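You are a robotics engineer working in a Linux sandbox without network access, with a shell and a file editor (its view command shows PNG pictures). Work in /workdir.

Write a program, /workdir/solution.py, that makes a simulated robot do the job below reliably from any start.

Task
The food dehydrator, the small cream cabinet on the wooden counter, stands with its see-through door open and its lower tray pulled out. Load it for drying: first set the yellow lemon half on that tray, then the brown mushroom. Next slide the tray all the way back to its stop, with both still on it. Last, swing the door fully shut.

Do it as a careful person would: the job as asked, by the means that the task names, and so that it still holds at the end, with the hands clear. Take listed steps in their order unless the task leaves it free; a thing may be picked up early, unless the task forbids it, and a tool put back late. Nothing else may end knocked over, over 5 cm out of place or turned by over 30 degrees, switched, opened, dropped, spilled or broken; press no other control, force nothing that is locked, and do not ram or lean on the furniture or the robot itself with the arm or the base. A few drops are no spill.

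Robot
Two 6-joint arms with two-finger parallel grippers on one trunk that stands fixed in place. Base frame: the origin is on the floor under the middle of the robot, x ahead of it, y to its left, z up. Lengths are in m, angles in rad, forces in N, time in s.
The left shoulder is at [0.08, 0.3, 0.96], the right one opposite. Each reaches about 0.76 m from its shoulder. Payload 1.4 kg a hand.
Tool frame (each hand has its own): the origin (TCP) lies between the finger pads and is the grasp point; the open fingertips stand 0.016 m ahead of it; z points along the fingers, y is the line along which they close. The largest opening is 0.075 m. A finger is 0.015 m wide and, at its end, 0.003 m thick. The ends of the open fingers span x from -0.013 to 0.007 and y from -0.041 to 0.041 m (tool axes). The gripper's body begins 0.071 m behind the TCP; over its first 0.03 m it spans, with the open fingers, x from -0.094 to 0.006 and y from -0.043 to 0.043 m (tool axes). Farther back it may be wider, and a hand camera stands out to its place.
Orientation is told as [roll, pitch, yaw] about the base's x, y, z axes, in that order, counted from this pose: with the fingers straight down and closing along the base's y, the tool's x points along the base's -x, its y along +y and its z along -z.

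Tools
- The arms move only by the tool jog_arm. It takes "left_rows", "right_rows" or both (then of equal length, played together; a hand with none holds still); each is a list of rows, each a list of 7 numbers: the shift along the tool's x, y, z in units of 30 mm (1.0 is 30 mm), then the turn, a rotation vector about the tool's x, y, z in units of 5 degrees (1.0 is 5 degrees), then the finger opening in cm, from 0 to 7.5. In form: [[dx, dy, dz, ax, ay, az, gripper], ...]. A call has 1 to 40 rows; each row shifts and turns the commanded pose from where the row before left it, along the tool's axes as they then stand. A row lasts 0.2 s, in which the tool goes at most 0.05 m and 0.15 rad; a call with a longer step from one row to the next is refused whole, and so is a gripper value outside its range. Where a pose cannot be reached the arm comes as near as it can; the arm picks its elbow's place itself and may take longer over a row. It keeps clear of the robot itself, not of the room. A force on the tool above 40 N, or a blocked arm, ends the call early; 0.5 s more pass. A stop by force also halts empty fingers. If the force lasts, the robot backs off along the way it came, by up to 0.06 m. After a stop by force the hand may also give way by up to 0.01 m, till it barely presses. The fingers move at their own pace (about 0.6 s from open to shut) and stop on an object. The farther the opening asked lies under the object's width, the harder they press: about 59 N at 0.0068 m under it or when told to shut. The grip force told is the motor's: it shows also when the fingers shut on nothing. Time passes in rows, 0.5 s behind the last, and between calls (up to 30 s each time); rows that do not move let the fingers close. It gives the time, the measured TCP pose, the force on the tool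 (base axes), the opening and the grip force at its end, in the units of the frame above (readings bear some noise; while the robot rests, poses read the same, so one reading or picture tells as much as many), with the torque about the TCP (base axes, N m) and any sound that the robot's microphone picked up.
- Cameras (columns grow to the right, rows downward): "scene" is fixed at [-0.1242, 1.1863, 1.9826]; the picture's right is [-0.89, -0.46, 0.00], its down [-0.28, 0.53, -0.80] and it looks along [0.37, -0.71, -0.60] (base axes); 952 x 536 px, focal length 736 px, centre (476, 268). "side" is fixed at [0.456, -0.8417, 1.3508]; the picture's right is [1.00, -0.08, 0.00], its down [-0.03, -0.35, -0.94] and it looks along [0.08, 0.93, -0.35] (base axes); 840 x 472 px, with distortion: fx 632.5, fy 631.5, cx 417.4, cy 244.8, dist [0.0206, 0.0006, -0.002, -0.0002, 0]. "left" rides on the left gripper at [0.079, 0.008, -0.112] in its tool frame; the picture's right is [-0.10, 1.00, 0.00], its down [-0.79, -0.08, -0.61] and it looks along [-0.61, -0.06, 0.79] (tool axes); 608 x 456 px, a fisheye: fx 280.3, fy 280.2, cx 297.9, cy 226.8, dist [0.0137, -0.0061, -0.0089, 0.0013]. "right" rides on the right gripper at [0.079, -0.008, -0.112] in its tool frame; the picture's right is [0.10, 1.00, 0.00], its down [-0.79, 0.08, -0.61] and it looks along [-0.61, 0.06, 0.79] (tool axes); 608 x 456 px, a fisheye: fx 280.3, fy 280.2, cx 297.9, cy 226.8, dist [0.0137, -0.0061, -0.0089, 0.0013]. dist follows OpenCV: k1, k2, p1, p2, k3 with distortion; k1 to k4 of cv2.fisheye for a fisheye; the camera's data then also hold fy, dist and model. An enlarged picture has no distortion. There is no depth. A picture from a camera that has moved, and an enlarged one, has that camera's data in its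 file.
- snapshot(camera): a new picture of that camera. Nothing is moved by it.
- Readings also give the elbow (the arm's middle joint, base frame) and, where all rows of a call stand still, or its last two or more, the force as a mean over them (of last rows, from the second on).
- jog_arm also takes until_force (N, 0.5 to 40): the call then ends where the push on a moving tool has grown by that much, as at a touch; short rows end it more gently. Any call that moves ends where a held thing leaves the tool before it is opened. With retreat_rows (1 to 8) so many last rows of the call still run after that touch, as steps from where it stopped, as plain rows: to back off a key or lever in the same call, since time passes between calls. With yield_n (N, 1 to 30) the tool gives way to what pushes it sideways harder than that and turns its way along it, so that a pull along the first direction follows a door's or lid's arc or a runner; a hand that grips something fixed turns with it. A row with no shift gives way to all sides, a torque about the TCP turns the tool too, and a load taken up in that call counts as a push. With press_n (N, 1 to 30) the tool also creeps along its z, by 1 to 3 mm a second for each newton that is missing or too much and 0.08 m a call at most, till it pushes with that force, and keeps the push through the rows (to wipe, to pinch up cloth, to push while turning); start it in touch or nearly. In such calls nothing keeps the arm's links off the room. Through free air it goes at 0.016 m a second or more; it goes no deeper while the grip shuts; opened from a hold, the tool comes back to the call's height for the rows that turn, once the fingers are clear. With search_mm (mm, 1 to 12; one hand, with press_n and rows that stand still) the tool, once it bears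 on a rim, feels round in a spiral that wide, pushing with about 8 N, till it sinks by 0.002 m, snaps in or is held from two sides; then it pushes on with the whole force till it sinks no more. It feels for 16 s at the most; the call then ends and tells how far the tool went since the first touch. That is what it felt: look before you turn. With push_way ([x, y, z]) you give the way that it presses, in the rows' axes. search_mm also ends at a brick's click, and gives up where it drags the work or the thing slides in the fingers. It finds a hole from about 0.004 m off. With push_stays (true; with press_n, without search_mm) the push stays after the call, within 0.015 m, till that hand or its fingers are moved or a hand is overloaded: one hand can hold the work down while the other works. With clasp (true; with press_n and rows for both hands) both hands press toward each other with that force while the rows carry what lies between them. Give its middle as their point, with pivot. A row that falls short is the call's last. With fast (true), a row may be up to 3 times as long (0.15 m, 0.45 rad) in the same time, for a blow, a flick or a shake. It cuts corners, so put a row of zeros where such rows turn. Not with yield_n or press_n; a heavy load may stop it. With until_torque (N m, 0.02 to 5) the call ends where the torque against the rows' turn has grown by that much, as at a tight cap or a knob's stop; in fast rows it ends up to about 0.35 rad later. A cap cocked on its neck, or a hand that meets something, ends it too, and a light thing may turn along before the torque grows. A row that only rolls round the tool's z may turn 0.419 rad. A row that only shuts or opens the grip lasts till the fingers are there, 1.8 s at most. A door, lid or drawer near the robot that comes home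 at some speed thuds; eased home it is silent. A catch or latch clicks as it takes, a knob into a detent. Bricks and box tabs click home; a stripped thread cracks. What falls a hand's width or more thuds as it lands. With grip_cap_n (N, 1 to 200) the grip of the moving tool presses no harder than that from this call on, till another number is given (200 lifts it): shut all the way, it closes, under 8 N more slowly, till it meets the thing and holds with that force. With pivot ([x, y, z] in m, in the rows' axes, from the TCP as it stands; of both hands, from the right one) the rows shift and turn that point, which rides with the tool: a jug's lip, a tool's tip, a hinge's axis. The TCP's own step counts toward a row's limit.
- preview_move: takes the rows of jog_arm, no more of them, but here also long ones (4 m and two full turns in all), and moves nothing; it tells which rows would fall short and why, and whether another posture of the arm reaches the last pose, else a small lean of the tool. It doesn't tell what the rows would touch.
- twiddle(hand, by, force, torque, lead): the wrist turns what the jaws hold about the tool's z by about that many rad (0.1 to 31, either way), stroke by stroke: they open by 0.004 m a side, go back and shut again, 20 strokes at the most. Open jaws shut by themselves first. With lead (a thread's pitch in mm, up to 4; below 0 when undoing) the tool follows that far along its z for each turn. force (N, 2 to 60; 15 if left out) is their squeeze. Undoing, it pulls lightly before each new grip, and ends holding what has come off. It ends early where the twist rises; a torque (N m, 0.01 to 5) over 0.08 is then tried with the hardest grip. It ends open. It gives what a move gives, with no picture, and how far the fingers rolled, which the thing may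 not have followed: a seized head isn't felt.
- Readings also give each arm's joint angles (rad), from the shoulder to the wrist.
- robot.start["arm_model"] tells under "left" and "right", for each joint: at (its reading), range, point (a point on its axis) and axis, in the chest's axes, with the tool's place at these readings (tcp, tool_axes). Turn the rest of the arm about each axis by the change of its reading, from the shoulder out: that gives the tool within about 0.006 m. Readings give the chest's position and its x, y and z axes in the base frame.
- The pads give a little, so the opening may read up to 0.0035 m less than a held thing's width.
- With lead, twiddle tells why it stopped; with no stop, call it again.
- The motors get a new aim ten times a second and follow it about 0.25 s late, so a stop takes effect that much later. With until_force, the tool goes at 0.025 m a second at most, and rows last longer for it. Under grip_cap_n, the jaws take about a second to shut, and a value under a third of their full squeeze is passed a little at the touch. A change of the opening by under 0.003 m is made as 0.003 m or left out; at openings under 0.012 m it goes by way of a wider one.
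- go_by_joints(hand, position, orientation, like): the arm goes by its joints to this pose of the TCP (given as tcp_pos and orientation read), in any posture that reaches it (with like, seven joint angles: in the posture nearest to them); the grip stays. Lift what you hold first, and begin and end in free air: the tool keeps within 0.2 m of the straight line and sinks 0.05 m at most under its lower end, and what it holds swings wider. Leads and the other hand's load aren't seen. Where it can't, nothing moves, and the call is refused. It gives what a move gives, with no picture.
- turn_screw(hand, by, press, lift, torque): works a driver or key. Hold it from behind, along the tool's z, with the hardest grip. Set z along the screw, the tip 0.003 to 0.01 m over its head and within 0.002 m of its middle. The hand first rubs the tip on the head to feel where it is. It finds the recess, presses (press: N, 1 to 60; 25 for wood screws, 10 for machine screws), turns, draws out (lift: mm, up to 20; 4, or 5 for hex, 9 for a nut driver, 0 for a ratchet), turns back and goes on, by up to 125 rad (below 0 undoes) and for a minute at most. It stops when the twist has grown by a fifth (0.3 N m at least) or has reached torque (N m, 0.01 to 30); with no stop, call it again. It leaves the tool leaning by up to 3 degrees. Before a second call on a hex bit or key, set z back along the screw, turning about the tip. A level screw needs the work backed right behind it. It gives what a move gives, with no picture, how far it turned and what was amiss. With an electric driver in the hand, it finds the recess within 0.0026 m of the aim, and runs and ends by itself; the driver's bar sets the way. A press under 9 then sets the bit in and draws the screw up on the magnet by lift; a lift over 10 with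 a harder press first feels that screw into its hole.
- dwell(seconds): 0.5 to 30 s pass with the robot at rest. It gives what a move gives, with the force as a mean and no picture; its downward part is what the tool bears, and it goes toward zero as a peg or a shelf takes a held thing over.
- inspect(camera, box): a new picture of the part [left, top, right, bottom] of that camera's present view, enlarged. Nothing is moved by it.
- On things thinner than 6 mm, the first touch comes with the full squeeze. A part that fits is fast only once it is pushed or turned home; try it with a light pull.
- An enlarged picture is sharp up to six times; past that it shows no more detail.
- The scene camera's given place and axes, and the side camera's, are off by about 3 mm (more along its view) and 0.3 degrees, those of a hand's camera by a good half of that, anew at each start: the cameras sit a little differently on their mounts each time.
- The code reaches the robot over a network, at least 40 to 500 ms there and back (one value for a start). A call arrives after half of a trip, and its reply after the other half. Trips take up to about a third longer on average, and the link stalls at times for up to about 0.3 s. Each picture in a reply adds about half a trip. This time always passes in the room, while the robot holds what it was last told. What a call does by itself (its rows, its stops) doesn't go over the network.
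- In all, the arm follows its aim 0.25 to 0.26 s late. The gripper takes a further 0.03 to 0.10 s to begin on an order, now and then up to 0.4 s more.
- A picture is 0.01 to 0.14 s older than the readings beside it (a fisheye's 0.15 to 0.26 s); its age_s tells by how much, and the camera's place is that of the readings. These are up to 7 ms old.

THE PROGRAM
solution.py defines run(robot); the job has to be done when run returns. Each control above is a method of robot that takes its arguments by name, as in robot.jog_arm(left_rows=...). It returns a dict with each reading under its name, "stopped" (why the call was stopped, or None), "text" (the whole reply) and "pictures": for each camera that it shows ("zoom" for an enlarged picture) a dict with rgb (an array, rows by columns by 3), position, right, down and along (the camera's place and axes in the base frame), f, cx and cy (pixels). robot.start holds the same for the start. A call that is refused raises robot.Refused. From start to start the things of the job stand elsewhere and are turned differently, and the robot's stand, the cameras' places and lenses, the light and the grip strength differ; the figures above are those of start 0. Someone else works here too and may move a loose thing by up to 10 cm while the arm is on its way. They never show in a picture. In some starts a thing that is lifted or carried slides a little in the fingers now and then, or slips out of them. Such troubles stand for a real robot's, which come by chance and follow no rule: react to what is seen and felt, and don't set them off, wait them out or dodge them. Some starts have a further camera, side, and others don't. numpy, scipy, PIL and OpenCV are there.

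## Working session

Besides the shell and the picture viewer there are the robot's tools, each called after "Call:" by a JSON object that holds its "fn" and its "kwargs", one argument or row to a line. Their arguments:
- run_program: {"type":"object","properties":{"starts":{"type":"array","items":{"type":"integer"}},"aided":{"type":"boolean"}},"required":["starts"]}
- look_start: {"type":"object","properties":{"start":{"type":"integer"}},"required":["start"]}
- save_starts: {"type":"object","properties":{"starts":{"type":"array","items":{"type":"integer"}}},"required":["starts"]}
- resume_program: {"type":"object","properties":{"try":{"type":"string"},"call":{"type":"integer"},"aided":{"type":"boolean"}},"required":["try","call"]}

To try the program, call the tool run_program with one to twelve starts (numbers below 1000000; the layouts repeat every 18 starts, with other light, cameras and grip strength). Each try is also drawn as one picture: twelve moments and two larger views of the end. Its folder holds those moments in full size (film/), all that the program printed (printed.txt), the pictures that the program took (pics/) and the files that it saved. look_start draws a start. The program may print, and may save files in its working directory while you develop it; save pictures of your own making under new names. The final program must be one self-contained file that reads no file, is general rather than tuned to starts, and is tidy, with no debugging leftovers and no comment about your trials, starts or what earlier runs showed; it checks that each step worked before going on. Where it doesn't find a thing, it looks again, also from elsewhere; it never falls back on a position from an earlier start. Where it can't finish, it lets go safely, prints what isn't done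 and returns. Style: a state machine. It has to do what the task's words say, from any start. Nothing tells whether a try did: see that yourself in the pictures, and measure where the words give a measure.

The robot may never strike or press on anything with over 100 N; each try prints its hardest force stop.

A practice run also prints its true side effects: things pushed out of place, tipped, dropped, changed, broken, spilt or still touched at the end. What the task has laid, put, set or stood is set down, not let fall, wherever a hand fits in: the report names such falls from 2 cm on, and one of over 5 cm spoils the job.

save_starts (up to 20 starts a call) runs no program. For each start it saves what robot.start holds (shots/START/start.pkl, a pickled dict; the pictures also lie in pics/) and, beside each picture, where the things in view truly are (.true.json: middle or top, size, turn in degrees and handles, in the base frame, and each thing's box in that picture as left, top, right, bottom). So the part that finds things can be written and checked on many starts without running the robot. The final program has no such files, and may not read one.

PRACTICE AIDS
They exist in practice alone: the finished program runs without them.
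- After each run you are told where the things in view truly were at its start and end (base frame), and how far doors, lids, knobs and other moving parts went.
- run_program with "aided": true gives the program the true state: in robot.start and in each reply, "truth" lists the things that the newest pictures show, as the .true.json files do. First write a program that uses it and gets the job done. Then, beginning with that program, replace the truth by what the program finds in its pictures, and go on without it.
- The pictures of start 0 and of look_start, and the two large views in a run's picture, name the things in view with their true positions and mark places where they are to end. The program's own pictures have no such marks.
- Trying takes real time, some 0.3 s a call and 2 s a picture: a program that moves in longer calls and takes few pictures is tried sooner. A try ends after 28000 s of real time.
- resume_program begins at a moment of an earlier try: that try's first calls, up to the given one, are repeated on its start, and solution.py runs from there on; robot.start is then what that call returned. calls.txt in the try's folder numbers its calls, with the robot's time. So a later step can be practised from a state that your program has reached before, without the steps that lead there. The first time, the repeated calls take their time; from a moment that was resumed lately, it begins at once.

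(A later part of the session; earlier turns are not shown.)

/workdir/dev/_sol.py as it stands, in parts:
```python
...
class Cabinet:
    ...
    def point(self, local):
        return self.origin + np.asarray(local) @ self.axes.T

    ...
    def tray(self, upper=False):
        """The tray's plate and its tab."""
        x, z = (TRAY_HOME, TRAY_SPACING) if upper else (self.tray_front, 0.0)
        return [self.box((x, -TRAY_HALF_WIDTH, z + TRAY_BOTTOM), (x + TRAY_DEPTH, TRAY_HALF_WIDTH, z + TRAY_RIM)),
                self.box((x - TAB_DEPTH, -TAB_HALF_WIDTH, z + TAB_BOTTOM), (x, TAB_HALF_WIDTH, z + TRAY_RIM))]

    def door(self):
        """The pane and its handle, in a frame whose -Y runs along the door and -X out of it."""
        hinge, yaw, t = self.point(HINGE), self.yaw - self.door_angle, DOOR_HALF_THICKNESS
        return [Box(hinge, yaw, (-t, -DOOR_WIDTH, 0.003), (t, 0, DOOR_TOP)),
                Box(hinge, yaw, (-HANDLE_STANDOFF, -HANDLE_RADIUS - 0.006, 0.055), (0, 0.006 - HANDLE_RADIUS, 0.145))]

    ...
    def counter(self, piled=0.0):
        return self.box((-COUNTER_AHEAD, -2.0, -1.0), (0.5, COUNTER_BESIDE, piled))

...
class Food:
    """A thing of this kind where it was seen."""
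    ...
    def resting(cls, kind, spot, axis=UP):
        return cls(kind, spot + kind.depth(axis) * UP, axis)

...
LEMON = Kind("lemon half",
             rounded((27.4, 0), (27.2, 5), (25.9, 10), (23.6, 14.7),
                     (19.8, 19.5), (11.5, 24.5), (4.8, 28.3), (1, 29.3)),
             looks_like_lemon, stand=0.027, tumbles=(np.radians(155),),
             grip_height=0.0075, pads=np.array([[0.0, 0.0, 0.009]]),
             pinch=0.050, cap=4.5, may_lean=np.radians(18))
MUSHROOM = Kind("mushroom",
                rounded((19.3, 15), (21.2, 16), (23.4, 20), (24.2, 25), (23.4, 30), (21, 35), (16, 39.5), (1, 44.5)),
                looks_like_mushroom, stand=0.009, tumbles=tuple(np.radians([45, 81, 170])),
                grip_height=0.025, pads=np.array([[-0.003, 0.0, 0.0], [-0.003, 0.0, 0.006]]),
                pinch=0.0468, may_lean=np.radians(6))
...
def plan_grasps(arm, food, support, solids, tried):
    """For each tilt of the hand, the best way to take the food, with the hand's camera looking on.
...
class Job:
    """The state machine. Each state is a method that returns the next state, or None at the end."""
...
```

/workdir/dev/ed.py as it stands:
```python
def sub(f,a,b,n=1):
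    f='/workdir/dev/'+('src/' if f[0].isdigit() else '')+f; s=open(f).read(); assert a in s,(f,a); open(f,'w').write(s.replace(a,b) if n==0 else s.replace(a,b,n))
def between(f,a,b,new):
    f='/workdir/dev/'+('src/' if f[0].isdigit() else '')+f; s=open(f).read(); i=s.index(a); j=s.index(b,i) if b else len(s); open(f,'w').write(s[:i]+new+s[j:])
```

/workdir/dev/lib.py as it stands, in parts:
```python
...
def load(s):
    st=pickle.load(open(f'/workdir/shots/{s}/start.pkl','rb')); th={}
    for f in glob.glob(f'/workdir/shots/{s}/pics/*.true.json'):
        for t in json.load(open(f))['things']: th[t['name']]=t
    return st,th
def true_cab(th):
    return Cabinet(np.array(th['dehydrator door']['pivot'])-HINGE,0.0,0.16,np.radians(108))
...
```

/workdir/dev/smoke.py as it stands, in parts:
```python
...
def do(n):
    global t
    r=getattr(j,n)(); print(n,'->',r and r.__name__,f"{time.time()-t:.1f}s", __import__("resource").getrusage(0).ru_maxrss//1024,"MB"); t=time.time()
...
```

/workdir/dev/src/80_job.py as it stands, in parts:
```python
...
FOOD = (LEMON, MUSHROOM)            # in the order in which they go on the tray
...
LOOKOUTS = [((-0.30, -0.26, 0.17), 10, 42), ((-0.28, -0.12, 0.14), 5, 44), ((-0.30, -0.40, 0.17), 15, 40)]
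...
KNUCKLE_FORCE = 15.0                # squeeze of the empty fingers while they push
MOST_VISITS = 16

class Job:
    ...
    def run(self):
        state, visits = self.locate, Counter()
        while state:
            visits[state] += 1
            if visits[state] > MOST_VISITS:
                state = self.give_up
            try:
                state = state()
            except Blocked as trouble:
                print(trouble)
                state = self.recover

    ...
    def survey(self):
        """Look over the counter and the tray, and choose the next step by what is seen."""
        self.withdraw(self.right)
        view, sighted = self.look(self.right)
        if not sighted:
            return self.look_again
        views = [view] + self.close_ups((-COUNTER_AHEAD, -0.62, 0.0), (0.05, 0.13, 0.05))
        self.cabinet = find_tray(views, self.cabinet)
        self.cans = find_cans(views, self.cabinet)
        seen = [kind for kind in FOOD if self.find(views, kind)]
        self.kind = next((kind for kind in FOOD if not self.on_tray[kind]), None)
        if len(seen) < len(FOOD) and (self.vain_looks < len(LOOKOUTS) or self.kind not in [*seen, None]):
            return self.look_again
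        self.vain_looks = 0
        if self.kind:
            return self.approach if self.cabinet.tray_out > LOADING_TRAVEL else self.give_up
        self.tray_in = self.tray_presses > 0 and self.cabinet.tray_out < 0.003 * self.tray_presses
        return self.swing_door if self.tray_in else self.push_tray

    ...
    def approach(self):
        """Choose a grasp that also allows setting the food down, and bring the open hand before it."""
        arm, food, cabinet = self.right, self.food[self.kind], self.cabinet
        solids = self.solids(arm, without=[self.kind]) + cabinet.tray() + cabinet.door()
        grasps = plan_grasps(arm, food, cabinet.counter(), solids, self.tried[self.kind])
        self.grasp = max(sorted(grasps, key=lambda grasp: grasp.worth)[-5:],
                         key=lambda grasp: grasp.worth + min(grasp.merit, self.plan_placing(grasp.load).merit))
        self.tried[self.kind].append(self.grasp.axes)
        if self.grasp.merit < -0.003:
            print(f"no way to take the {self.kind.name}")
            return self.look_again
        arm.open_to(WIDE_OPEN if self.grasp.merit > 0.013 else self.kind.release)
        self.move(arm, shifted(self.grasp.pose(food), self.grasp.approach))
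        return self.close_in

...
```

```bash
cd /workdir/dev; cat src/20_view.py src/30_cabinet.py
```

```text
# ------------------------------------------------------------------ pictures

FIXED_CAMERAS = ("scene", "side")
EDGE_DIRECTIONS = 8


class View:
    """One picture with its camera.

    `colour` holds brightness, warmth and redness as logarithms, so that shade changes only the
    first; `blocked` marks the pixels that show the robot itself.
    """

    def __init__(self, picture):
        self.picture = picture
        self.eye = np.array(picture["position"], float)
        self.axes = np.stack([picture["right"], picture["down"], picture["along"]], 1).astype(float)
        self.focal = np.array([picture["f"], picture.get("fy", picture["f"])], float)
        self.centre = np.array([picture["cx"], picture["cy"]], float) - 0.5
        self.model = picture.get("model")
        self.height, self.width = picture["rgb"].shape[:2]
        self.blocked = np.zeros((self.height, self.width), np.uint8)
        light = np.log(cv2.GaussianBlur(picture["rgb"].astype(np.float32), (0, 0), 0.9) + 8.0)
        red, green, blue = cv2.split(light)
        self.colour = cv2.merge([(red + green + blue) / 3, red - blue, red - green - (red - blue) / 3])
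        weighted = self.colour * np.float32([1.0, 1.0, 3.0])
        self.slope = [cv2.Sobel(weighted, cv2.CV_32F, dx, 1 - dx, ksize=3, scale=1 / 8) for dx in (1, 0)]
        self.maps = {}
        if self.model == "fisheye":
            v, u = np.mgrid[:self.height, :self.width]
            self.blocked[np.hypot(u - self.centre[0], v - self.centre[1]) > 1.1 * self.focal[0]] = 1

    def pixels(self, local):
        """Pixel positions of points given in the camera's own axes."""
        x, y, z = local[..., 0], local[..., 1], local[..., 2]
        k = self.picture.get("dist")
        if self.model == "fisheye":
            r = np.hypot(x, y) + 1e-12
            t = np.arctan2(r, z)
            q = np.minimum(t * t, 2.0)
            scale = t * (1 + q * (k[0] + q * (k[1] + q * (k[2] + q * k[3])))) / r
            a, b = x * scale, y * scale
        else:
            z = np.maximum(z, 1e-3)
            a, b = x / z, y / z
            if self.model == "radial":
                q = np.minimum(a * a + b * b, 2.0)
                scale = 1 + q * (k[0] + q * (k[1] + q * k[4]))
                a, b = (a * scale + 2 * k[2] * a * b + k[3] * (q + 2 * a * a),
                        b * scale + 2 * k[3] * a * b + k[2] * (q + 2 * b * b))
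        return np.stack([a, b], -1) * self.focal + self.centre

    def project(self, points):
        return self.pixels((points - self.eye) @ self.axes)

    def size_of(self, length, point):
        """How many pixels a length takes up at this point."""
        offset = point - self.eye
        depth = np.linalg.norm(offset, axis=-1) if self.model == "fisheye" else offset @ self.axes[:, 2]
        return self.focal[0] * length / np.maximum(depth, 1e-3)

    def index(self, uv):
        u = np.clip(np.rint(uv[..., 0]), 0, self.width - 1).astype(int)
        v = np.clip(np.rint(uv[..., 1]), 0, self.height - 1).astype(int)
        return v, u

    def shows(self, uv):
        inside = (uv[..., 0] > 2) & (uv[..., 0] < self.width - 3) & (uv[..., 1] > 2) & (uv[..., 1] < self.height - 3)
        return inside & (self.blocked[self.index(uv)] == 0)

    def block(self, centres, radii, margin):
        """Mark what the balls cover in the picture."""
        for centre, radius in zip(centres, radii):
            if (centre - self.eye) @ self.axes[:, 2] > radius:
                u, v = np.clip(self.project(centre), -1e4, 1e4)
                cv2.circle(self.blocked, (int(u), int(v)), int(self.size_of(radius + margin, centre)), 1, -1)

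    def contrast(self, uv, normal):
        """The change of colour per pixel across an edge with this normal."""
        if uv.size == 0:
            return np.zeros(uv.shape[:-1])
        dx, dy = (cv2.remap(slope, uv.astype(np.float32), None, cv2.INTER_LINEAR) for slope in self.slope)
        return np.linalg.norm(dx * normal[..., :1] + dy * normal[..., 1:], axis=-1)

    def edge_maps(self, reach):
        """For each direction, how surely (0 to 255) an edge runs that way within about `reach` pixels."""
        if reach not in self.maps:
            if 0 not in self.maps:
                self.maps[0] = [self.thin_edges(k * np.pi / EDGE_DIRECTIONS) for k in range(EDGE_DIRECTIONS)]
            disc = cv2.getStructuringElement(cv2.MORPH_ELLIPSE, (2 * int(reach / 2 + 0.5) + 1,) * 2)
            self.maps[reach] = np.stack([cv2.GaussianBlur(cv2.dilate(m, disc), (0, 0), reach / 2)
                                         for m in self.maps[0]])
        return self.maps[reach]

    def thin_edges(self, angle):
        c, s = float(np.cos(angle)), float(np.sin(angle))
        across = np.linalg.norm(self.slope[0] * c + self.slope[1] * s, axis=-1)
        along = np.linalg.norm(self.slope[1] * c - self.slope[0] * s, axis=-1)
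        strength = np.maximum(across - 1.5 * along - 0.004, 0)
        return np.rint(255 * strength / (strength + 0.025) * (1 - self.blocked)).astype(np.uint8)

    def edge_score(self, uv, normal, reach):
        direction = np.rint(np.arctan2(normal[..., 1], normal[..., 0]) * EDGE_DIRECTIONS / np.pi)
        return self.edge_maps(reach)[(direction.astype(int) % EDGE_DIRECTIONS, *self.index(uv))] / 255

    def nearest_edges(self, uv, normal, reach):
        """Along each normal: the offset (pixels) of the likeliest edge, and how clear it is."""
        steps = np.arange(-np.ceil(reach) - 1, np.ceil(reach) + 1.1, 0.5)
        line = uv[:, None] + steps[:, None] * normal[:, None]
        profile = self.contrast(line, normal[:, None])
        before, here, after = profile[:, :-2], profile[:, 1:-1], profile[:, 2:]
        clear = np.where((here >= before) & (here > after), here / (here + 0.04), 0) * self.shows(line[:, 1:-1])
        best = np.argmax(clear * np.exp(-0.5 * (steps[1:-1] / reach) ** 2), 1)
        pick = np.arange(len(uv)), best
        bend = np.minimum(before[pick] - 2 * here[pick] + after[pick], -1e-9)
        return steps[1:-1][best] + 0.25 * np.clip((before[pick] - after[pick]) / bend, -1, 1), clear[pick]


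def image_normals(view, points, tangents):
    uv = view.project(points)
    way = unit(view.project(points + 1e-3 * tangents) - uv)
    return uv, np.stack([way[..., 1], -way[..., 0]], -1)


def moved(picture, twist, position):
    """The same picture, with its camera turned by the matrix `twist` and put at `position`."""
    return {**picture, "position": position, **{name: twist @ picture[name] for name in ("right", "down", "along")}}


def hand_view(picture, tcp, axes, opening):
    """A hand camera's picture, with the gripper marked."""
    view = View(picture)
    g = opening / 2
    finger = np.array([[0.008, g - 0.001, 0.017], [-0.014, g - 0.001, 0.017], [0.008, g + 0.005, 0.017],
                       [0.008, g + 0.028, -0.057], [0.008, g - 0.001, -0.07], [0.008, g + 0.028, -0.068],
                       [-0.05, g - 0.001, -0.05], [-0.085, g + 0.012, -0.06]])
    body = np.array([[x, y, z] for x in (-0.094, 0.008) for y in (-0.052, 0.052) for z in (-0.06, -0.2)])
    for corners in (finger, finger * [1, -1, 1], body):
        uv = view.project(tcp + corners @ axes.T)
        cv2.fillConvexPoly(view.blocked, cv2.convexHull(np.rint(uv).astype(np.int32)), 1)
    view.blocked = cv2.dilate(view.blocked, np.ones((7, 7), np.uint8))
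    return view


# ------------------------------------------------------------------ finding the cabinet

def box_edges(box, eye, spacing, outline_only):
    """Points and tangents along the box's edges that face the eye."""
    low, high, seen_from = np.array(box.low), np.array(box.high), box.local(eye)
    axes = turn(UP * box.yaw)
    points, tangents = [], []
    for k in range(3):
        i, j = (k + 1) % 3, (k + 2) % 3
        count = max(1, round((high[k] - low[k]) / spacing))
        for a, faces_a in ((low[i], seen_from[i] < low[i]), (high[i], seen_from[i] > high[i])):
            for b, faces_b in ((low[j], seen_from[j] < low[j]), (high[j], seen_from[j] > high[j])):
                if (faces_a != faces_b) if outline_only else (faces_a or faces_b):
                    p = np.empty((count, 3))
                    p[:, i], p[:, j] = a, b
                    p[:, k] = low[k] + (np.arange(count) + 0.5) / count * (high[k] - low[k])
                    points.append(box.origin + p @ axes.T)
                    tangents.append(np.tile(axes[:, k], (count, 1)))
    return np.vstack(points), np.vstack(tangents)


def cabinet_edges(cabinet, eye, spacing):
    """The cabinet's edges that can be seen from the eye: points, tangents, and which are the tray's."""
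    d, w, t = CABINET_DEPTH, CABINET_HALF_WIDTH, CABINET_WALL
    seam, rounding = CAVITY_TOP + t, 0.003
    parts = []
    p, way = box_edges(cabinet.box((0, -w, 0), (d, w, seam)), eye, spacing, False)
    parts.append((p, way, 0))
    head = cabinet.box((rounding, rounding - w, seam), (d - rounding, w - rounding, CABINET_HEIGHT - rounding))
    p, way = box_edges(head, eye, spacing, False)
    above = cabinet.local(p)[:, 2] > seam + 1e-3
    parts.append((p[above], way[above], 0))
    if cabinet.local(eye)[0] < 0:
        p, way = box_edges(cabinet.box((0, t - w, t), (1e-6, w - t, CAVITY_TOP)), eye, spacing, False)
        flat = np.abs(way @ cabinet.axes[:, 0]) < 0.5
        parts.append((p[flat], way[flat], 0))
    for upper in (False, True):
        plate, tab = cabinet.tray(upper)
        p, way = box_edges(plate, eye, spacing * 0.6, True)
        x = cabinet.local(p)[:, 0]
        keep = x < max(plate.low[0] + 1e-3, 0.0)
        parts.append((p[keep], way[keep], not upper))
        p, way = box_edges(tab, eye, spacing * 0.4, True)
        keep = cabinet.local(p)[:, 0] < tab.high[0] - 1e-3
        parts.append((p[keep], way[keep], not upper))
    points, tangents = np.vstack([p for p, _, _ in parts]), np.vstack([way for _, way, _ in parts])
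    on_tray = np.concatenate([np.full(len(p), bool(flag)) for p, _, flag in parts])
    solids = [head] + cabinet.shell()[1:] + cabinet.tray() + cabinet.tray(True)
    solids.append(cabinet.box((0, -w, CAVITY_TOP), (d, w, seam)))
    seen = ~np.any([solid.hides(eye, points) for solid in solids], 0)
    return points[seen], tangents[seen], on_tray[seen]


def mean_edge_score(view, uv, normal, reach):
    """Mean edge score over the last axis; points out of sight count as a little better than no edge."""
    score = np.where(view.shows(uv), view.edge_score(uv, normal, reach), 0.3)
    return score.mean(-1)


def search_cabinet(views, reach_from):
    """Try the cabinet's outline at every place on the counter that the arms could work at."""
    step, options = 0.012, []
    offsets = places(np.zeros(3), np.eye(3), *[(-4 * step, 4 * step, step)] * 2)[:, None]
    for x, y, yaw in product(np.arange(0.5, 1.0, 9 * step), np.arange(-0.45, 0.5, 9 * step), range(-16, 17, 8)):
        origin = np.array([reach_from[0] + x, reach_from[1] + y, COUNTER_HEIGHT])
        guess, score = Cabinet(origin, np.radians(yaw), TRAY_TRAVEL - 0.01), 0
        for view in views:
            points, tangents, _ = cabinet_edges(guess, view.eye, 0.03)
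            uv, normal = image_normals(view, points + offsets, tangents)
            score = score + mean_edge_score(view, uv, normal, int(np.ceil(view.size_of(0.7 * step, origin))))
        options.append((score.max(), replace(guess, origin=origin + offsets[np.argmax(score), 0])))
    return max(options, key=lambda option: option[0])[1]


def fit_edges(shape_of, views, spread, widths, start=None):
    """Bring a model's edges onto those in the pictures.

    `shape_of(x)` gives, for each view, a function of the unknowns that places the model's edge
    points, and their tangents. The unknowns are `spread` (a matrix) times standard normal numbers.
    Returns the unknowns, their covariance and the share of the points that found their edge.
    """
    z = np.zeros(len(spread)) if start is None else np.linalg.solve(spread, start)
    for width in widths:
        targets, clear, shown = [], [], []
        for view, (place, tangents) in zip(views, shape_of(spread @ z)):
            uv, normal = image_normals(view, place(spread @ z), tangents)
            offset, quality = view.nearest_edges(uv, normal, width)
            targets.append((view, place, uv + offset[:, None] * normal, normal))
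            clear.append(quality * view.shows(uv))
            shown.append(view.shows(uv))
        clear, shown = np.concatenate(clear), np.concatenate(shown)

        def misses(y):
            return np.concatenate([np.sum((view.project(place(spread @ y)) - uv) * normal, -1)
                                   for view, place, uv, normal in targets])

        miss = misses(z)
        slope = np.stack([(misses(z + 1e-2 * e) - miss) / 1e-2 for e in np.eye(len(z))], 1)
        for _ in range(4):
            weight = clear / (1 + (miss / max(0.4 * width, 0.8)) ** 2) / max(0.5 * width, 1.5) ** 2
            stiffness = slope.T @ (weight[:, None] * slope) + np.eye(len(z))
            z = z - np.linalg.solve(stiffness, slope.T @ (weight * miss) + z)
            miss = misses(z)
    found = (np.abs(miss) < 1.5) & (clear > 0.25)
    return spread @ z, spread @ np.linalg.solve(stiffness, spread.T), found.sum() / max(shown.sum(), 20)


def refine_cabinet(views, guess):
    """Fit the cabinet's place, the tray's travel and each camera's own small turn and shift."""
    def cabinet_of(x):
        return replace(guess, origin=guess.origin + x[:3], yaw=guess.yaw + x[3], tray_out=guess.tray_out + x[4])

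    def shape_of(now):
        cabinet, shapes = cabinet_of(now), []
        for k, view in enumerate(views):
            points, tangents, on_tray = cabinet_edges(cabinet, view.eye, 0.012)

            def place(x, local=cabinet.local(points), on_tray=on_tray, eye=view.eye, k=5 + 6 * k):
                p = cabinet_of(x).point(local - np.outer(on_tray, [x[4] - now[4], 0, 0]))
                return eye + (p - eye) @ turn(x[k:k + 3]).T + x[k + 3:k + 6]
            shapes.append((place, tangents))
        return shapes

    doubts = [[np.radians(3)] * 3 + [0.008] * 3 if view.model == "fisheye" else [np.radians(0.3)] * 3 + [0.004] * 3
              for view in views]
    spread = np.concatenate([[0.03, 0.03, 0.001, 0.1, 0.02], *doubts])
    x, _, share = fit_edges(shape_of, views, np.diag(spread), (10, 7, 5, 3, 2, 2))
    return cabinet_of(x), -x[5:].reshape(-1, 6), share


def sight_cabinet(view, tcp, cabinet, effect, covariance):
    """Fit the cabinet's edges in a hand picture.

    The unknowns are the arm's errors, which have this covariance and turn the hand about the TCP
    and shift it as the matrix `effect` tells, and, last, a change of the tray's travel.
    """
    spread = block_diag(np.linalg.cholesky(covariance), 0.002)
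    count = len(spread)

    def edges(now, spacing):
        move = effect @ now[:-1]
        eye = tcp + move[3:] + turn(move[:3]) @ (view.eye - tcp)
        points, tangents, on_tray = cabinet_edges(replace(cabinet, tray_out=cabinet.tray_out + now[-1]), eye, spacing)
        slide = np.outer(on_tray, -cabinet.axes[:, 0])

        def place(x, along=0.0):
            move = x[..., :-1] @ effect.T
            p = points + along * tangents + (x[..., -1, None, None] - now[-1]) * slide
            return tcp + (p - tcp - move[..., None, 3:]) @ turn(move[..., :3])
        return place, tangents @ turn(move[:3])

    place, _ = edges(np.zeros(count), 0.025)
    tries = RANDOM.normal(size=(4000, count))
    for reach, scatter in ((10, 0.35), (7, 0.22), (5, 0.14), (3, 0.08)):
        uv = view.project(place(tries @ spread.T))
        way = view.project(place(tries @ spread.T, 1e-3)) - uv
        score = mean_edge_score(view, uv, np.stack([way[..., 1], -way[..., 0]], -1), reach)
        best = tries[np.argsort(0.002 * np.sum(tries ** 2, -1) - score)[:40]]
        tries = np.vstack([best, np.repeat(best, 30, 0) + RANDOM.normal(size=(1200, count)) * scatter])
    fits = [fit_edges(lambda now: [edges(now, 0.01)], [view], spread, (7, 5, 3, 2, 2), spread @ start)
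            for start in (np.zeros(count), *best[::10])]
    return max(fits, key=lambda fit: fit[2] - 0.003 * np.sum(np.linalg.solve(spread, fit[0]) ** 2))


def outline_score(views, boxes, solids, keep):
    """How well those points of the boxes' outlines that `keep` picks lie on edges in the pictures."""
    scores = []
    for view in views:
        parts = [box_edges(box, view.eye, spacing, True) for box, spacing in zip(boxes, (0.012, 0.005))]
        points, tangents = (np.vstack(column) for column in zip(*parts))
        points, tangents = points[keep(points)], tangents[keep(points)]
        uv, normal = image_normals(view, points, tangents)
        seen = view.shows(uv) & ~np.any([solid.hides(view.eye, points) for solid in solids], 0)
        scores.append(np.where(seen, view.edge_score(uv, normal, 2), 0.25).mean())
    return np.mean(scores)


def door_score(views, cabinet):
    """How well the door's rim and handle fit the pictures."""
    pane, handle = cabinet.door()
    bar = replace(handle, high=(handle.low[0] + 0.01, *handle.high[1:]))
    return outline_score(views, [pane, bar], cabinet.shell() + cabinet.tray(), lambda p: pane.local(p)[:, 1] < -0.04)


def tray_score(views, cabinet):
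    """How well the lower tray's front rim and tab fit the pictures."""
    return outline_score(views, cabinet.tray(), cabinet.shell() + cabinet.tray(upper=True),
                         lambda p: cabinet.local(p)[:, 0] < cabinet.tray_front + 0.001)


def find_door(views, cabinet, angles, bias=0.0):
    """The cabinet with its door at the likeliest of these angles; `bias` favours the wider ones."""
    options = [replace(cabinet, door_angle=angle) for angle in angles]
    return max(options, key=lambda option: door_score(views, option) + bias * option.door_angle)


def find_tray(views, cabinet):
    """The cabinet with its lower tray at the likeliest place along its runners; near its last one, in doubt."""
    options = [replace(cabinet, tray_out=travel) for travel in np.arange(-0.004, TRAY_TRAVEL, 0.002)]
    return max(options, key=lambda option: (tray_score(views, option)
                                            - 0.08 * (abs(option.tray_out - cabinet.tray_out) > 0.02)))
```

```bash
cd /workdir/dev; cat > t_moved.py <<'E'
import re,glob,numpy as np
n=0
for d in sorted(glob.glob('/workdir/runs/0[1-9][0-9]_start*')):
    try: L=open(d+'/dev.txt').read().split('\n')
    except: continue
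    if not any(l.startswith('locate t=0.0') for l in L): continue
    n+=1; last={}; touched={}
    for l in L:
        if l.startswith('take'): last.pop(cur,None)
        m=re.search(r'spot_food #\d+ (lemon|mush)',l)
        if m: cur=m[1]
        m=re.search(r'find_food #\d+ (lemon|mush)[a-z ]+ \[ *(\S+) +(\S+) +(\S+?) *\] tilt (\d+) score (\S+)',l)
        if m and float(m[6])>0.5:
            p=np.array([float(m[k]) for k in(2,3,4)])
            if m[1] in last and p[2]<35 and np.linalg.norm(p-last[m[1]])>12: print(d[-12:],'lay',int(d.split('start')[1])%18,m[1],last[m[1]][:2].round(),'->',p[:2].round(),(p-last[m[1]])[:2].round(),m[5])
            last[m[1]]=p
print(n)
E
python3 t_moved.py
```

```text
/014_start17 lay 17 lemon [ -82. -258.] -> [ -24. -185.] [57. 73.] 0
/015_start15 lay 15 lemon [ -37. -199.] -> [   6. -233.] [ 42. -34.] 0
/016_start30 lay 12 lemon [-165. -324.] -> [-112. -398.] [ 53. -74.] 0
022_start109 lay 1 lemon [ -71. -156.] -> [-107. -243.] [-35. -87.] 0
022_start110 lay 2 lemon [ -73. -348.] -> [ -45. -418.] [ 29. -71.] 0
023_start113 lay 5 lemon [-103. -209.] -> [-113. -158.] [-10.  51.] 0
023_start124 lay 16 lemon [-175. -218.] -> [-172. -308.] [  3. -90.] 0
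025_start126 lay 0 lemon [-131. -163.] -> [-122. -250.] [  9. -86.] 0
044_start166 lay 4 lemon [-138. -300.] -> [-108. -215.] [30. 86.] 0
045_start175 lay 13 lemon [ -61. -276.] -> [  -8. -320.] [ 52. -45.] 0
045_start177 lay 15 lemon [ -36. -198.] -> [ -56. -147.] [-19.  52.] 0
049_start182 lay 2 lemon [ -74. -348.] -> [-116. -262.] [-42.  86.] 0
049_start187 lay 7 lemon [ -92. -220.] -> [ -71. -171.] [22. 48.] 0
87
```

```bash
cd /workdir/dev; cat > t_edge.py <<'E'
from lib import *
class R: pass
for s in range(18):
    st,th=load(s); print(s,true_cab(th).origin[:2].round(3),st['chest position'],end=' ; ')
print()
for s in (6,0,1,7,5):
    st,th=load(s); r=R(); r.start=st
    j=Job(r); j.cabinet=cab=true_cab(th); arm=j.right; j.cans=[]
    out=[]
    for k,spots in ((LEMON,[(-35,-126),(-35,-136),(-35,-146),(-70,-126),(-70,-136),(-110,-126),(-110,-136),(-138,-126),(-138,-100),(-138,-60),(-138,-40),(-160,-20),(-120,-110),(-70,-110),(-120,-60)]),(MUSHROOM,[(-35,-150),(-70,-150),(-120,-150),(-162,-100),(-162,-60)])):
      for x,y in spots:
        food=Food.resting(k,cab.point(np.array([x,y,0])/1000)); j.food={k:food}
        solids=j.solids(arm,without=[k])+cab.tray()+cab.door()
        gs=plan_grasps(arm,food,cab.counter(),solids,[])
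        g=max(gs,key=lambda g:g.worth)
        out.append(f'{x},{y}:{g.merit*1000:.0f}')
    print(s,cab.origin[:2].round(2),' '.join(out),flush=True)
E
python3 t_edge.py
```

```text
0 [0.72 0.03] [-0.0, 0.0, 0.96] ; 1 [ 0.77 -0.02] [0.0001, -0.0001, 0.9601] ; 2 [0.72 0.03] [-0.0002, 0.0001, 0.9601] ; 3 [ 0.72 -0.02] [-0.0001, 0.0001, 0.96] ; 4 [0.72 0.03] [0.0, -0.0002, 0.9599] ; 5 [0.72 0.13] [0.0001, -0.0001, 0.9599] ; 6 [0.67 0.03] [-0.0002, 0.0002, 0.9598] ; 7 [ 0.72 -0.07] [-0.0001, -0.0001, 0.9598] ; 8 [ 0.72 -0.02] [0.0, -0.0001, 0.96] ; 9 [0.67 0.08] [0.0001, 0.0002, 0.96] ; 10 [0.67 0.03] [-0.0001, -0.0, 0.96] ; 11 [ 0.67 -0.02] [-0.0, 0.0001, 0.9603] ; 12 [0.72 0.03] [-0.0001, -0.0, 0.9601] ; 13 [0.67 0.08] [-0.0001, 0.0001, 0.9601] ; 14 [0.72 0.03] [-0.0001, -0.0, 0.9602] ; 15 [0.72 0.03] [0.0, 0.0001, 0.96] ; 16 [ 0.77 -0.02] [0.0, 0.0002, 0.9601] ; 17 [ 0.72 -0.02] [-0.0001, -0.0, 0.9601] ; 
6 [0.67 0.03] -35,-126:-4 -35,-136:1 -35,-146:9 -70,-126:2 -70,-136:10 -110,-126:13 -110,-136:18 -138,-126:21 -138,-100:16 -138,-60:5 -138,-40:6 -160,-20:22 -120,-110:8 -70,-110:-3 -120,-60:-2 -35,-150:9 -70,-150:16 -120,-150:24 -162,-100:23 -162,-60:14
0 [0.72 0.03] -35,-126:-6 -35,-136:-2 -35,-146:0 -70,-126:-1 -70,-136:1 -110,-126:12 -110,-136:15 -138,-126:21 -138,-100:17 -138,-60:3 -138,-40:4 -160,-20:20 -120,-110:10 -70,-110:-8 -120,-60:-2 -35,-150:4 -70,-150:9 -120,-150:20 -162,-100:24 -162,-60:15
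1 [ 0.77 -0.02] -35,-126:-14 -35,-136:-14 -35,-146:-8 -70,-126:-6 -70,-136:-4 -110,-126:9 -110,-136:9 -138,-126:21 -138,-100:17 -138,-60:4 -138,-40:5 -160,-20:21 -120,-110:8 -70,-110:-10 -120,-60:-1 -35,-150:-3 -70,-150:2 -120,-150:13 -162,-100:24 -162,-60:15
7 [ 0.72 -0.07] -35,-126:-6 -35,-136:-2 -35,-146:1 -70,-126:-2 -70,-136:1 -110,-126:12 -110,-136:13 -138,-126:21 -138,-100:16 -138,-60:5 -138,-40:3 -160,-20:21 -120,-110:9 -70,-110:-8 -120,-60:-2 -35,-150:5 -70,-150:8 -120,-150:19 -162,-100:23 -162,-60:15
5 [0.72 0.13] -35,-126:-9 -35,-136:-7 -35,-146:-3 -70,-126:-5 -70,-136:-1 -110,-126:11 -110,-136:12 -138,-126:21 -138,-100:17 -138,-60:4 -138,-40:5 -160,-20:20 -120,-110:10 -70,-110:-10 -120,-60:-2 -35,-150:-1 -70,-150:6 -120,-150:19 -162,-100:24 -162,-60:15
```

```bash
cd /workdir/dev; cat > t_slips.py <<'E'
import re,glob,numpy as np
for d in sorted(glob.glob('/workdir/runs/0[1-9][0-9]_start*')):
    try: L=open(d+'/dev.txt').read().split('\n')
    except: continue
    if not any(l.startswith('locate t=0.0') for l in L): continue
    out=[]
    for i,l in enumerate(L):
        if 'BLOCKED' in l and ('left the tool' in l or 'slipped' in l):
            cur=[re.search(r'spot_food #\d+ (lemon|mush)',x) for x in L[:i]]; cur=[c[1] for c in cur if c][-1]
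            st=[x.split()[0] for x in L[:i] if x and x[0]!=' '][-1]
            nxt=[x.split()[0] for x in L[i:] if x and x[0]!=' '][:7]
            f=[re.search(r'find_food #\d+ '+cur+r'[a-z ]+ (\[.*?\]) tilt (\d+) score (\S+)',x) for x in L[i:]]; f=[x for x in f if x][:1]
            out.append(f"{cur} in {st} -> {nxt[1]} {' '.join(f[0].groups()) if f and nxt[1]=='survey' else ''} {'/'.join(n[:4] for n in nxt[2:])}")
    for o in out: print(d[-12:],o)
E
python3 t_slips.py
```

```text
s/014_start0 lemon in carry -> survey [-160.4 -175.3   15.4] 0 1.02 appr/clos/take/carr/reco
s/014_start0 lemon in carry -> survey [-196.2  -84.6   15.2] 0 1.01 appr/clos/take/carr/set_
/015_start15 lemon in carry -> survey [ -26.4 -237.4   14.8] 0 1.03 appr/clos/take/reco/surv
/015_start15 lemon in take -> survey [ -53.9 -238.2   14.6] 0 1.02 appr/clos/take/surv/appr
s/015_start6 mush in carry -> survey [ -91.6 -218.    20.9] 45 0.70 appr/clos/take/carr/set_
022_start110 mush in carry -> survey [-120.1 -183.6   21.4] 45 0.77 appr/clos/take/carr/set_
022_start111 mush in take -> carry  set_/surv/push/loca/surv
023_start113 lemon in carry -> survey [-161.  -168.4   15.1] 0 1.02 appr/clos/take/carr/set_
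025_start135 lemon in take -> survey [ -72.4 -396.5   14.7] 0 1.02 appr/clos/take/carr/set_
025_start135 mush in carry -> survey [-115.8    2.    66.1] 45 0.49 push/loca/surv/look/loca
026_start145 mush in take -> survey [-192.2 -177.8   22.2] 0 0.81 appr/clos/surv/appr/clos
026_start148 lemon in carry -> survey [-140.1 -233.9   15.1] 0 1.01 appr/clos/take/carr/set_
026_start149 mush in set_down -> survey [-105.8  -89.9   66.2] 45 0.72 push/loca/surv/swin/chec
026_start155 lemon in take -> survey [-176.   -61.4   14.8] 0 0.87 appr/clos/take/carr/set_
026_start160 lemon in take -> survey [-196.  -221.4   14.4] 0 0.99 appr/clos/take/carr/set_
044_start161 mush in carry -> carry  set_/surv/push/loca/surv
044_start163 lemon in carry -> survey [-105.5 -180.6   16.1] 0 0.72 appr/clos/take/carr/set_
044_start168 mush in set_down -> carry  set_/surv/push/loca/surv
045_start175 lemon in carry -> survey [ -84.8 -216.1   15.3] 0 1.02 appr/clos/take/carr/reco
045_start175 lemon in carry -> survey [-129.4 -155.6   15.6] 0 0.98 appr/clos/take/carr/set_
045_start178 lemon in take -> survey [-195.6 -220.7   15.7] 0 0.99 appr/clos/take/reco/surv
045_start178 lemon in take -> survey [  58.7 -616.4   15.1] 0 0.20 look/loca/surv/look/loca
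049_start179 lemon in carry -> survey [-69.8 -59.2  58.9] 0 1.03 appr/clos/take/carr/reco
049_start179 mush in carry -> carry  set_/surv/push/loca/surv
049_start182 mush in set_down -> carry  set_/surv/push/loca/surv
049_start187 lemon in carry -> survey [ -92.5 -219.6   17.1] 0 0.99 appr/clos/surv/appr/clos
```

```bash
cd /workdir/dev; python3 - <<'E'
from ed import *
sub('80_job.py','''        if len(seen) < len(FOOD) and (self.vain_looks < len(LOOKOUTS) or self.kind not in [*seen, None]):
            return self.look_again
        self.vain_looks = 0
''','''        if len(seen) == len(FOOD):
            self.vain_looks = 0
        elif self.vain_looks < len(LOOKOUTS) or self.kind not in [*seen, None]:
            return self.look_again
''')
sub('80_job.py','MOST_VISITS = 16','MOST_VISITS = 20                    # to any one state')
sub('80_job.py','''        if self.grasp.merit < -0.003:
''','''        if self.grasp.merit < -0.003 * min(len(self.tried[self.kind]), 4):
''')
sub('80_job.py','''"""Choose a grasp that also allows setting the food down, and bring the open hand before it."""''','''"""Choose a grasp that also allows setting the food down, and bring the open hand before it.

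        The less luck there has been with this food, the tighter a spot will do.
        """''')
E
./mk.sh; awk 'length>120{print FILENAME": "FNR}' ../solution.py; python3 -m pyflakes ../solution.py 2>&1 | head; python3 - <<'E'
import ast,re,collections
s=open('/workdir/solution.py').read(); t=ast.parse(s)
names=[]
for n in ast.walk(t):
    if isinstance(n,(ast.FunctionDef,ast.ClassDef)): names.append(n.name)
for n in t.body:
    if isinstance(n,ast.Assign):
        for x in ast.walk(n.targets[0]):
            if isinstance(x,ast.Name): names.append(x.id)
    if isinstance(n,(ast.Import,ast.ImportFrom)): names+= [a.asname or a.name for a in n.names]
print([n for n in names if len(re.findall(r'\b'+n+r'\b',s))<2], len(s.split('\n')))
for f in ast.walk(t):
    if isinstance(f,ast.FunctionDef):
        used={x.id for x in ast.walk(f) if isinstance(x,ast.Name) and isinstance(x.ctx,ast.Load)}
        st={x.id for x in ast.walk(f) if isinstance(x,ast.Name) and isinstance(x.ctx,ast.Store)}|{a.arg for a in f.args.args}
        if st-used-{'_','self'}: print(f.name,st-used-{'_','self'})
E
```

```text
built
python3.13: No module named pyflakes
[] 1718
looks_like_metal {'_redness'}
```

```bash
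cd /workdir/dev; python3 - <<'E'
from ed import *
sub('80_job.py','The less luck there has been with this food, the tighter a spot will do.','With each further go at the same food, a tighter spot will do.')
sub('80_job.py','except Blocked as trouble:','except (Blocked, self.robot.Refused) as trouble:')
E
./mk.sh; python3 smoke.py 014_start1 2>&1 | tail -3; ./mk.sh; tail -3 ../solution.py; grep -n -i -E "open\(|pickle|truth|debug|trial|start [0-9]" ../solution.py; cp -r src src_v5; md5sum ../solution.py
```

```text
built
check_door -> swing_door 1.1s 360 MB
Not done: tray slid in, door shut
give_up -> None 0.0s 360 MB
built

def run(robot):
    Job(robot).run()
34966603af17b311eb543ad677660f76  ../solution.py
```

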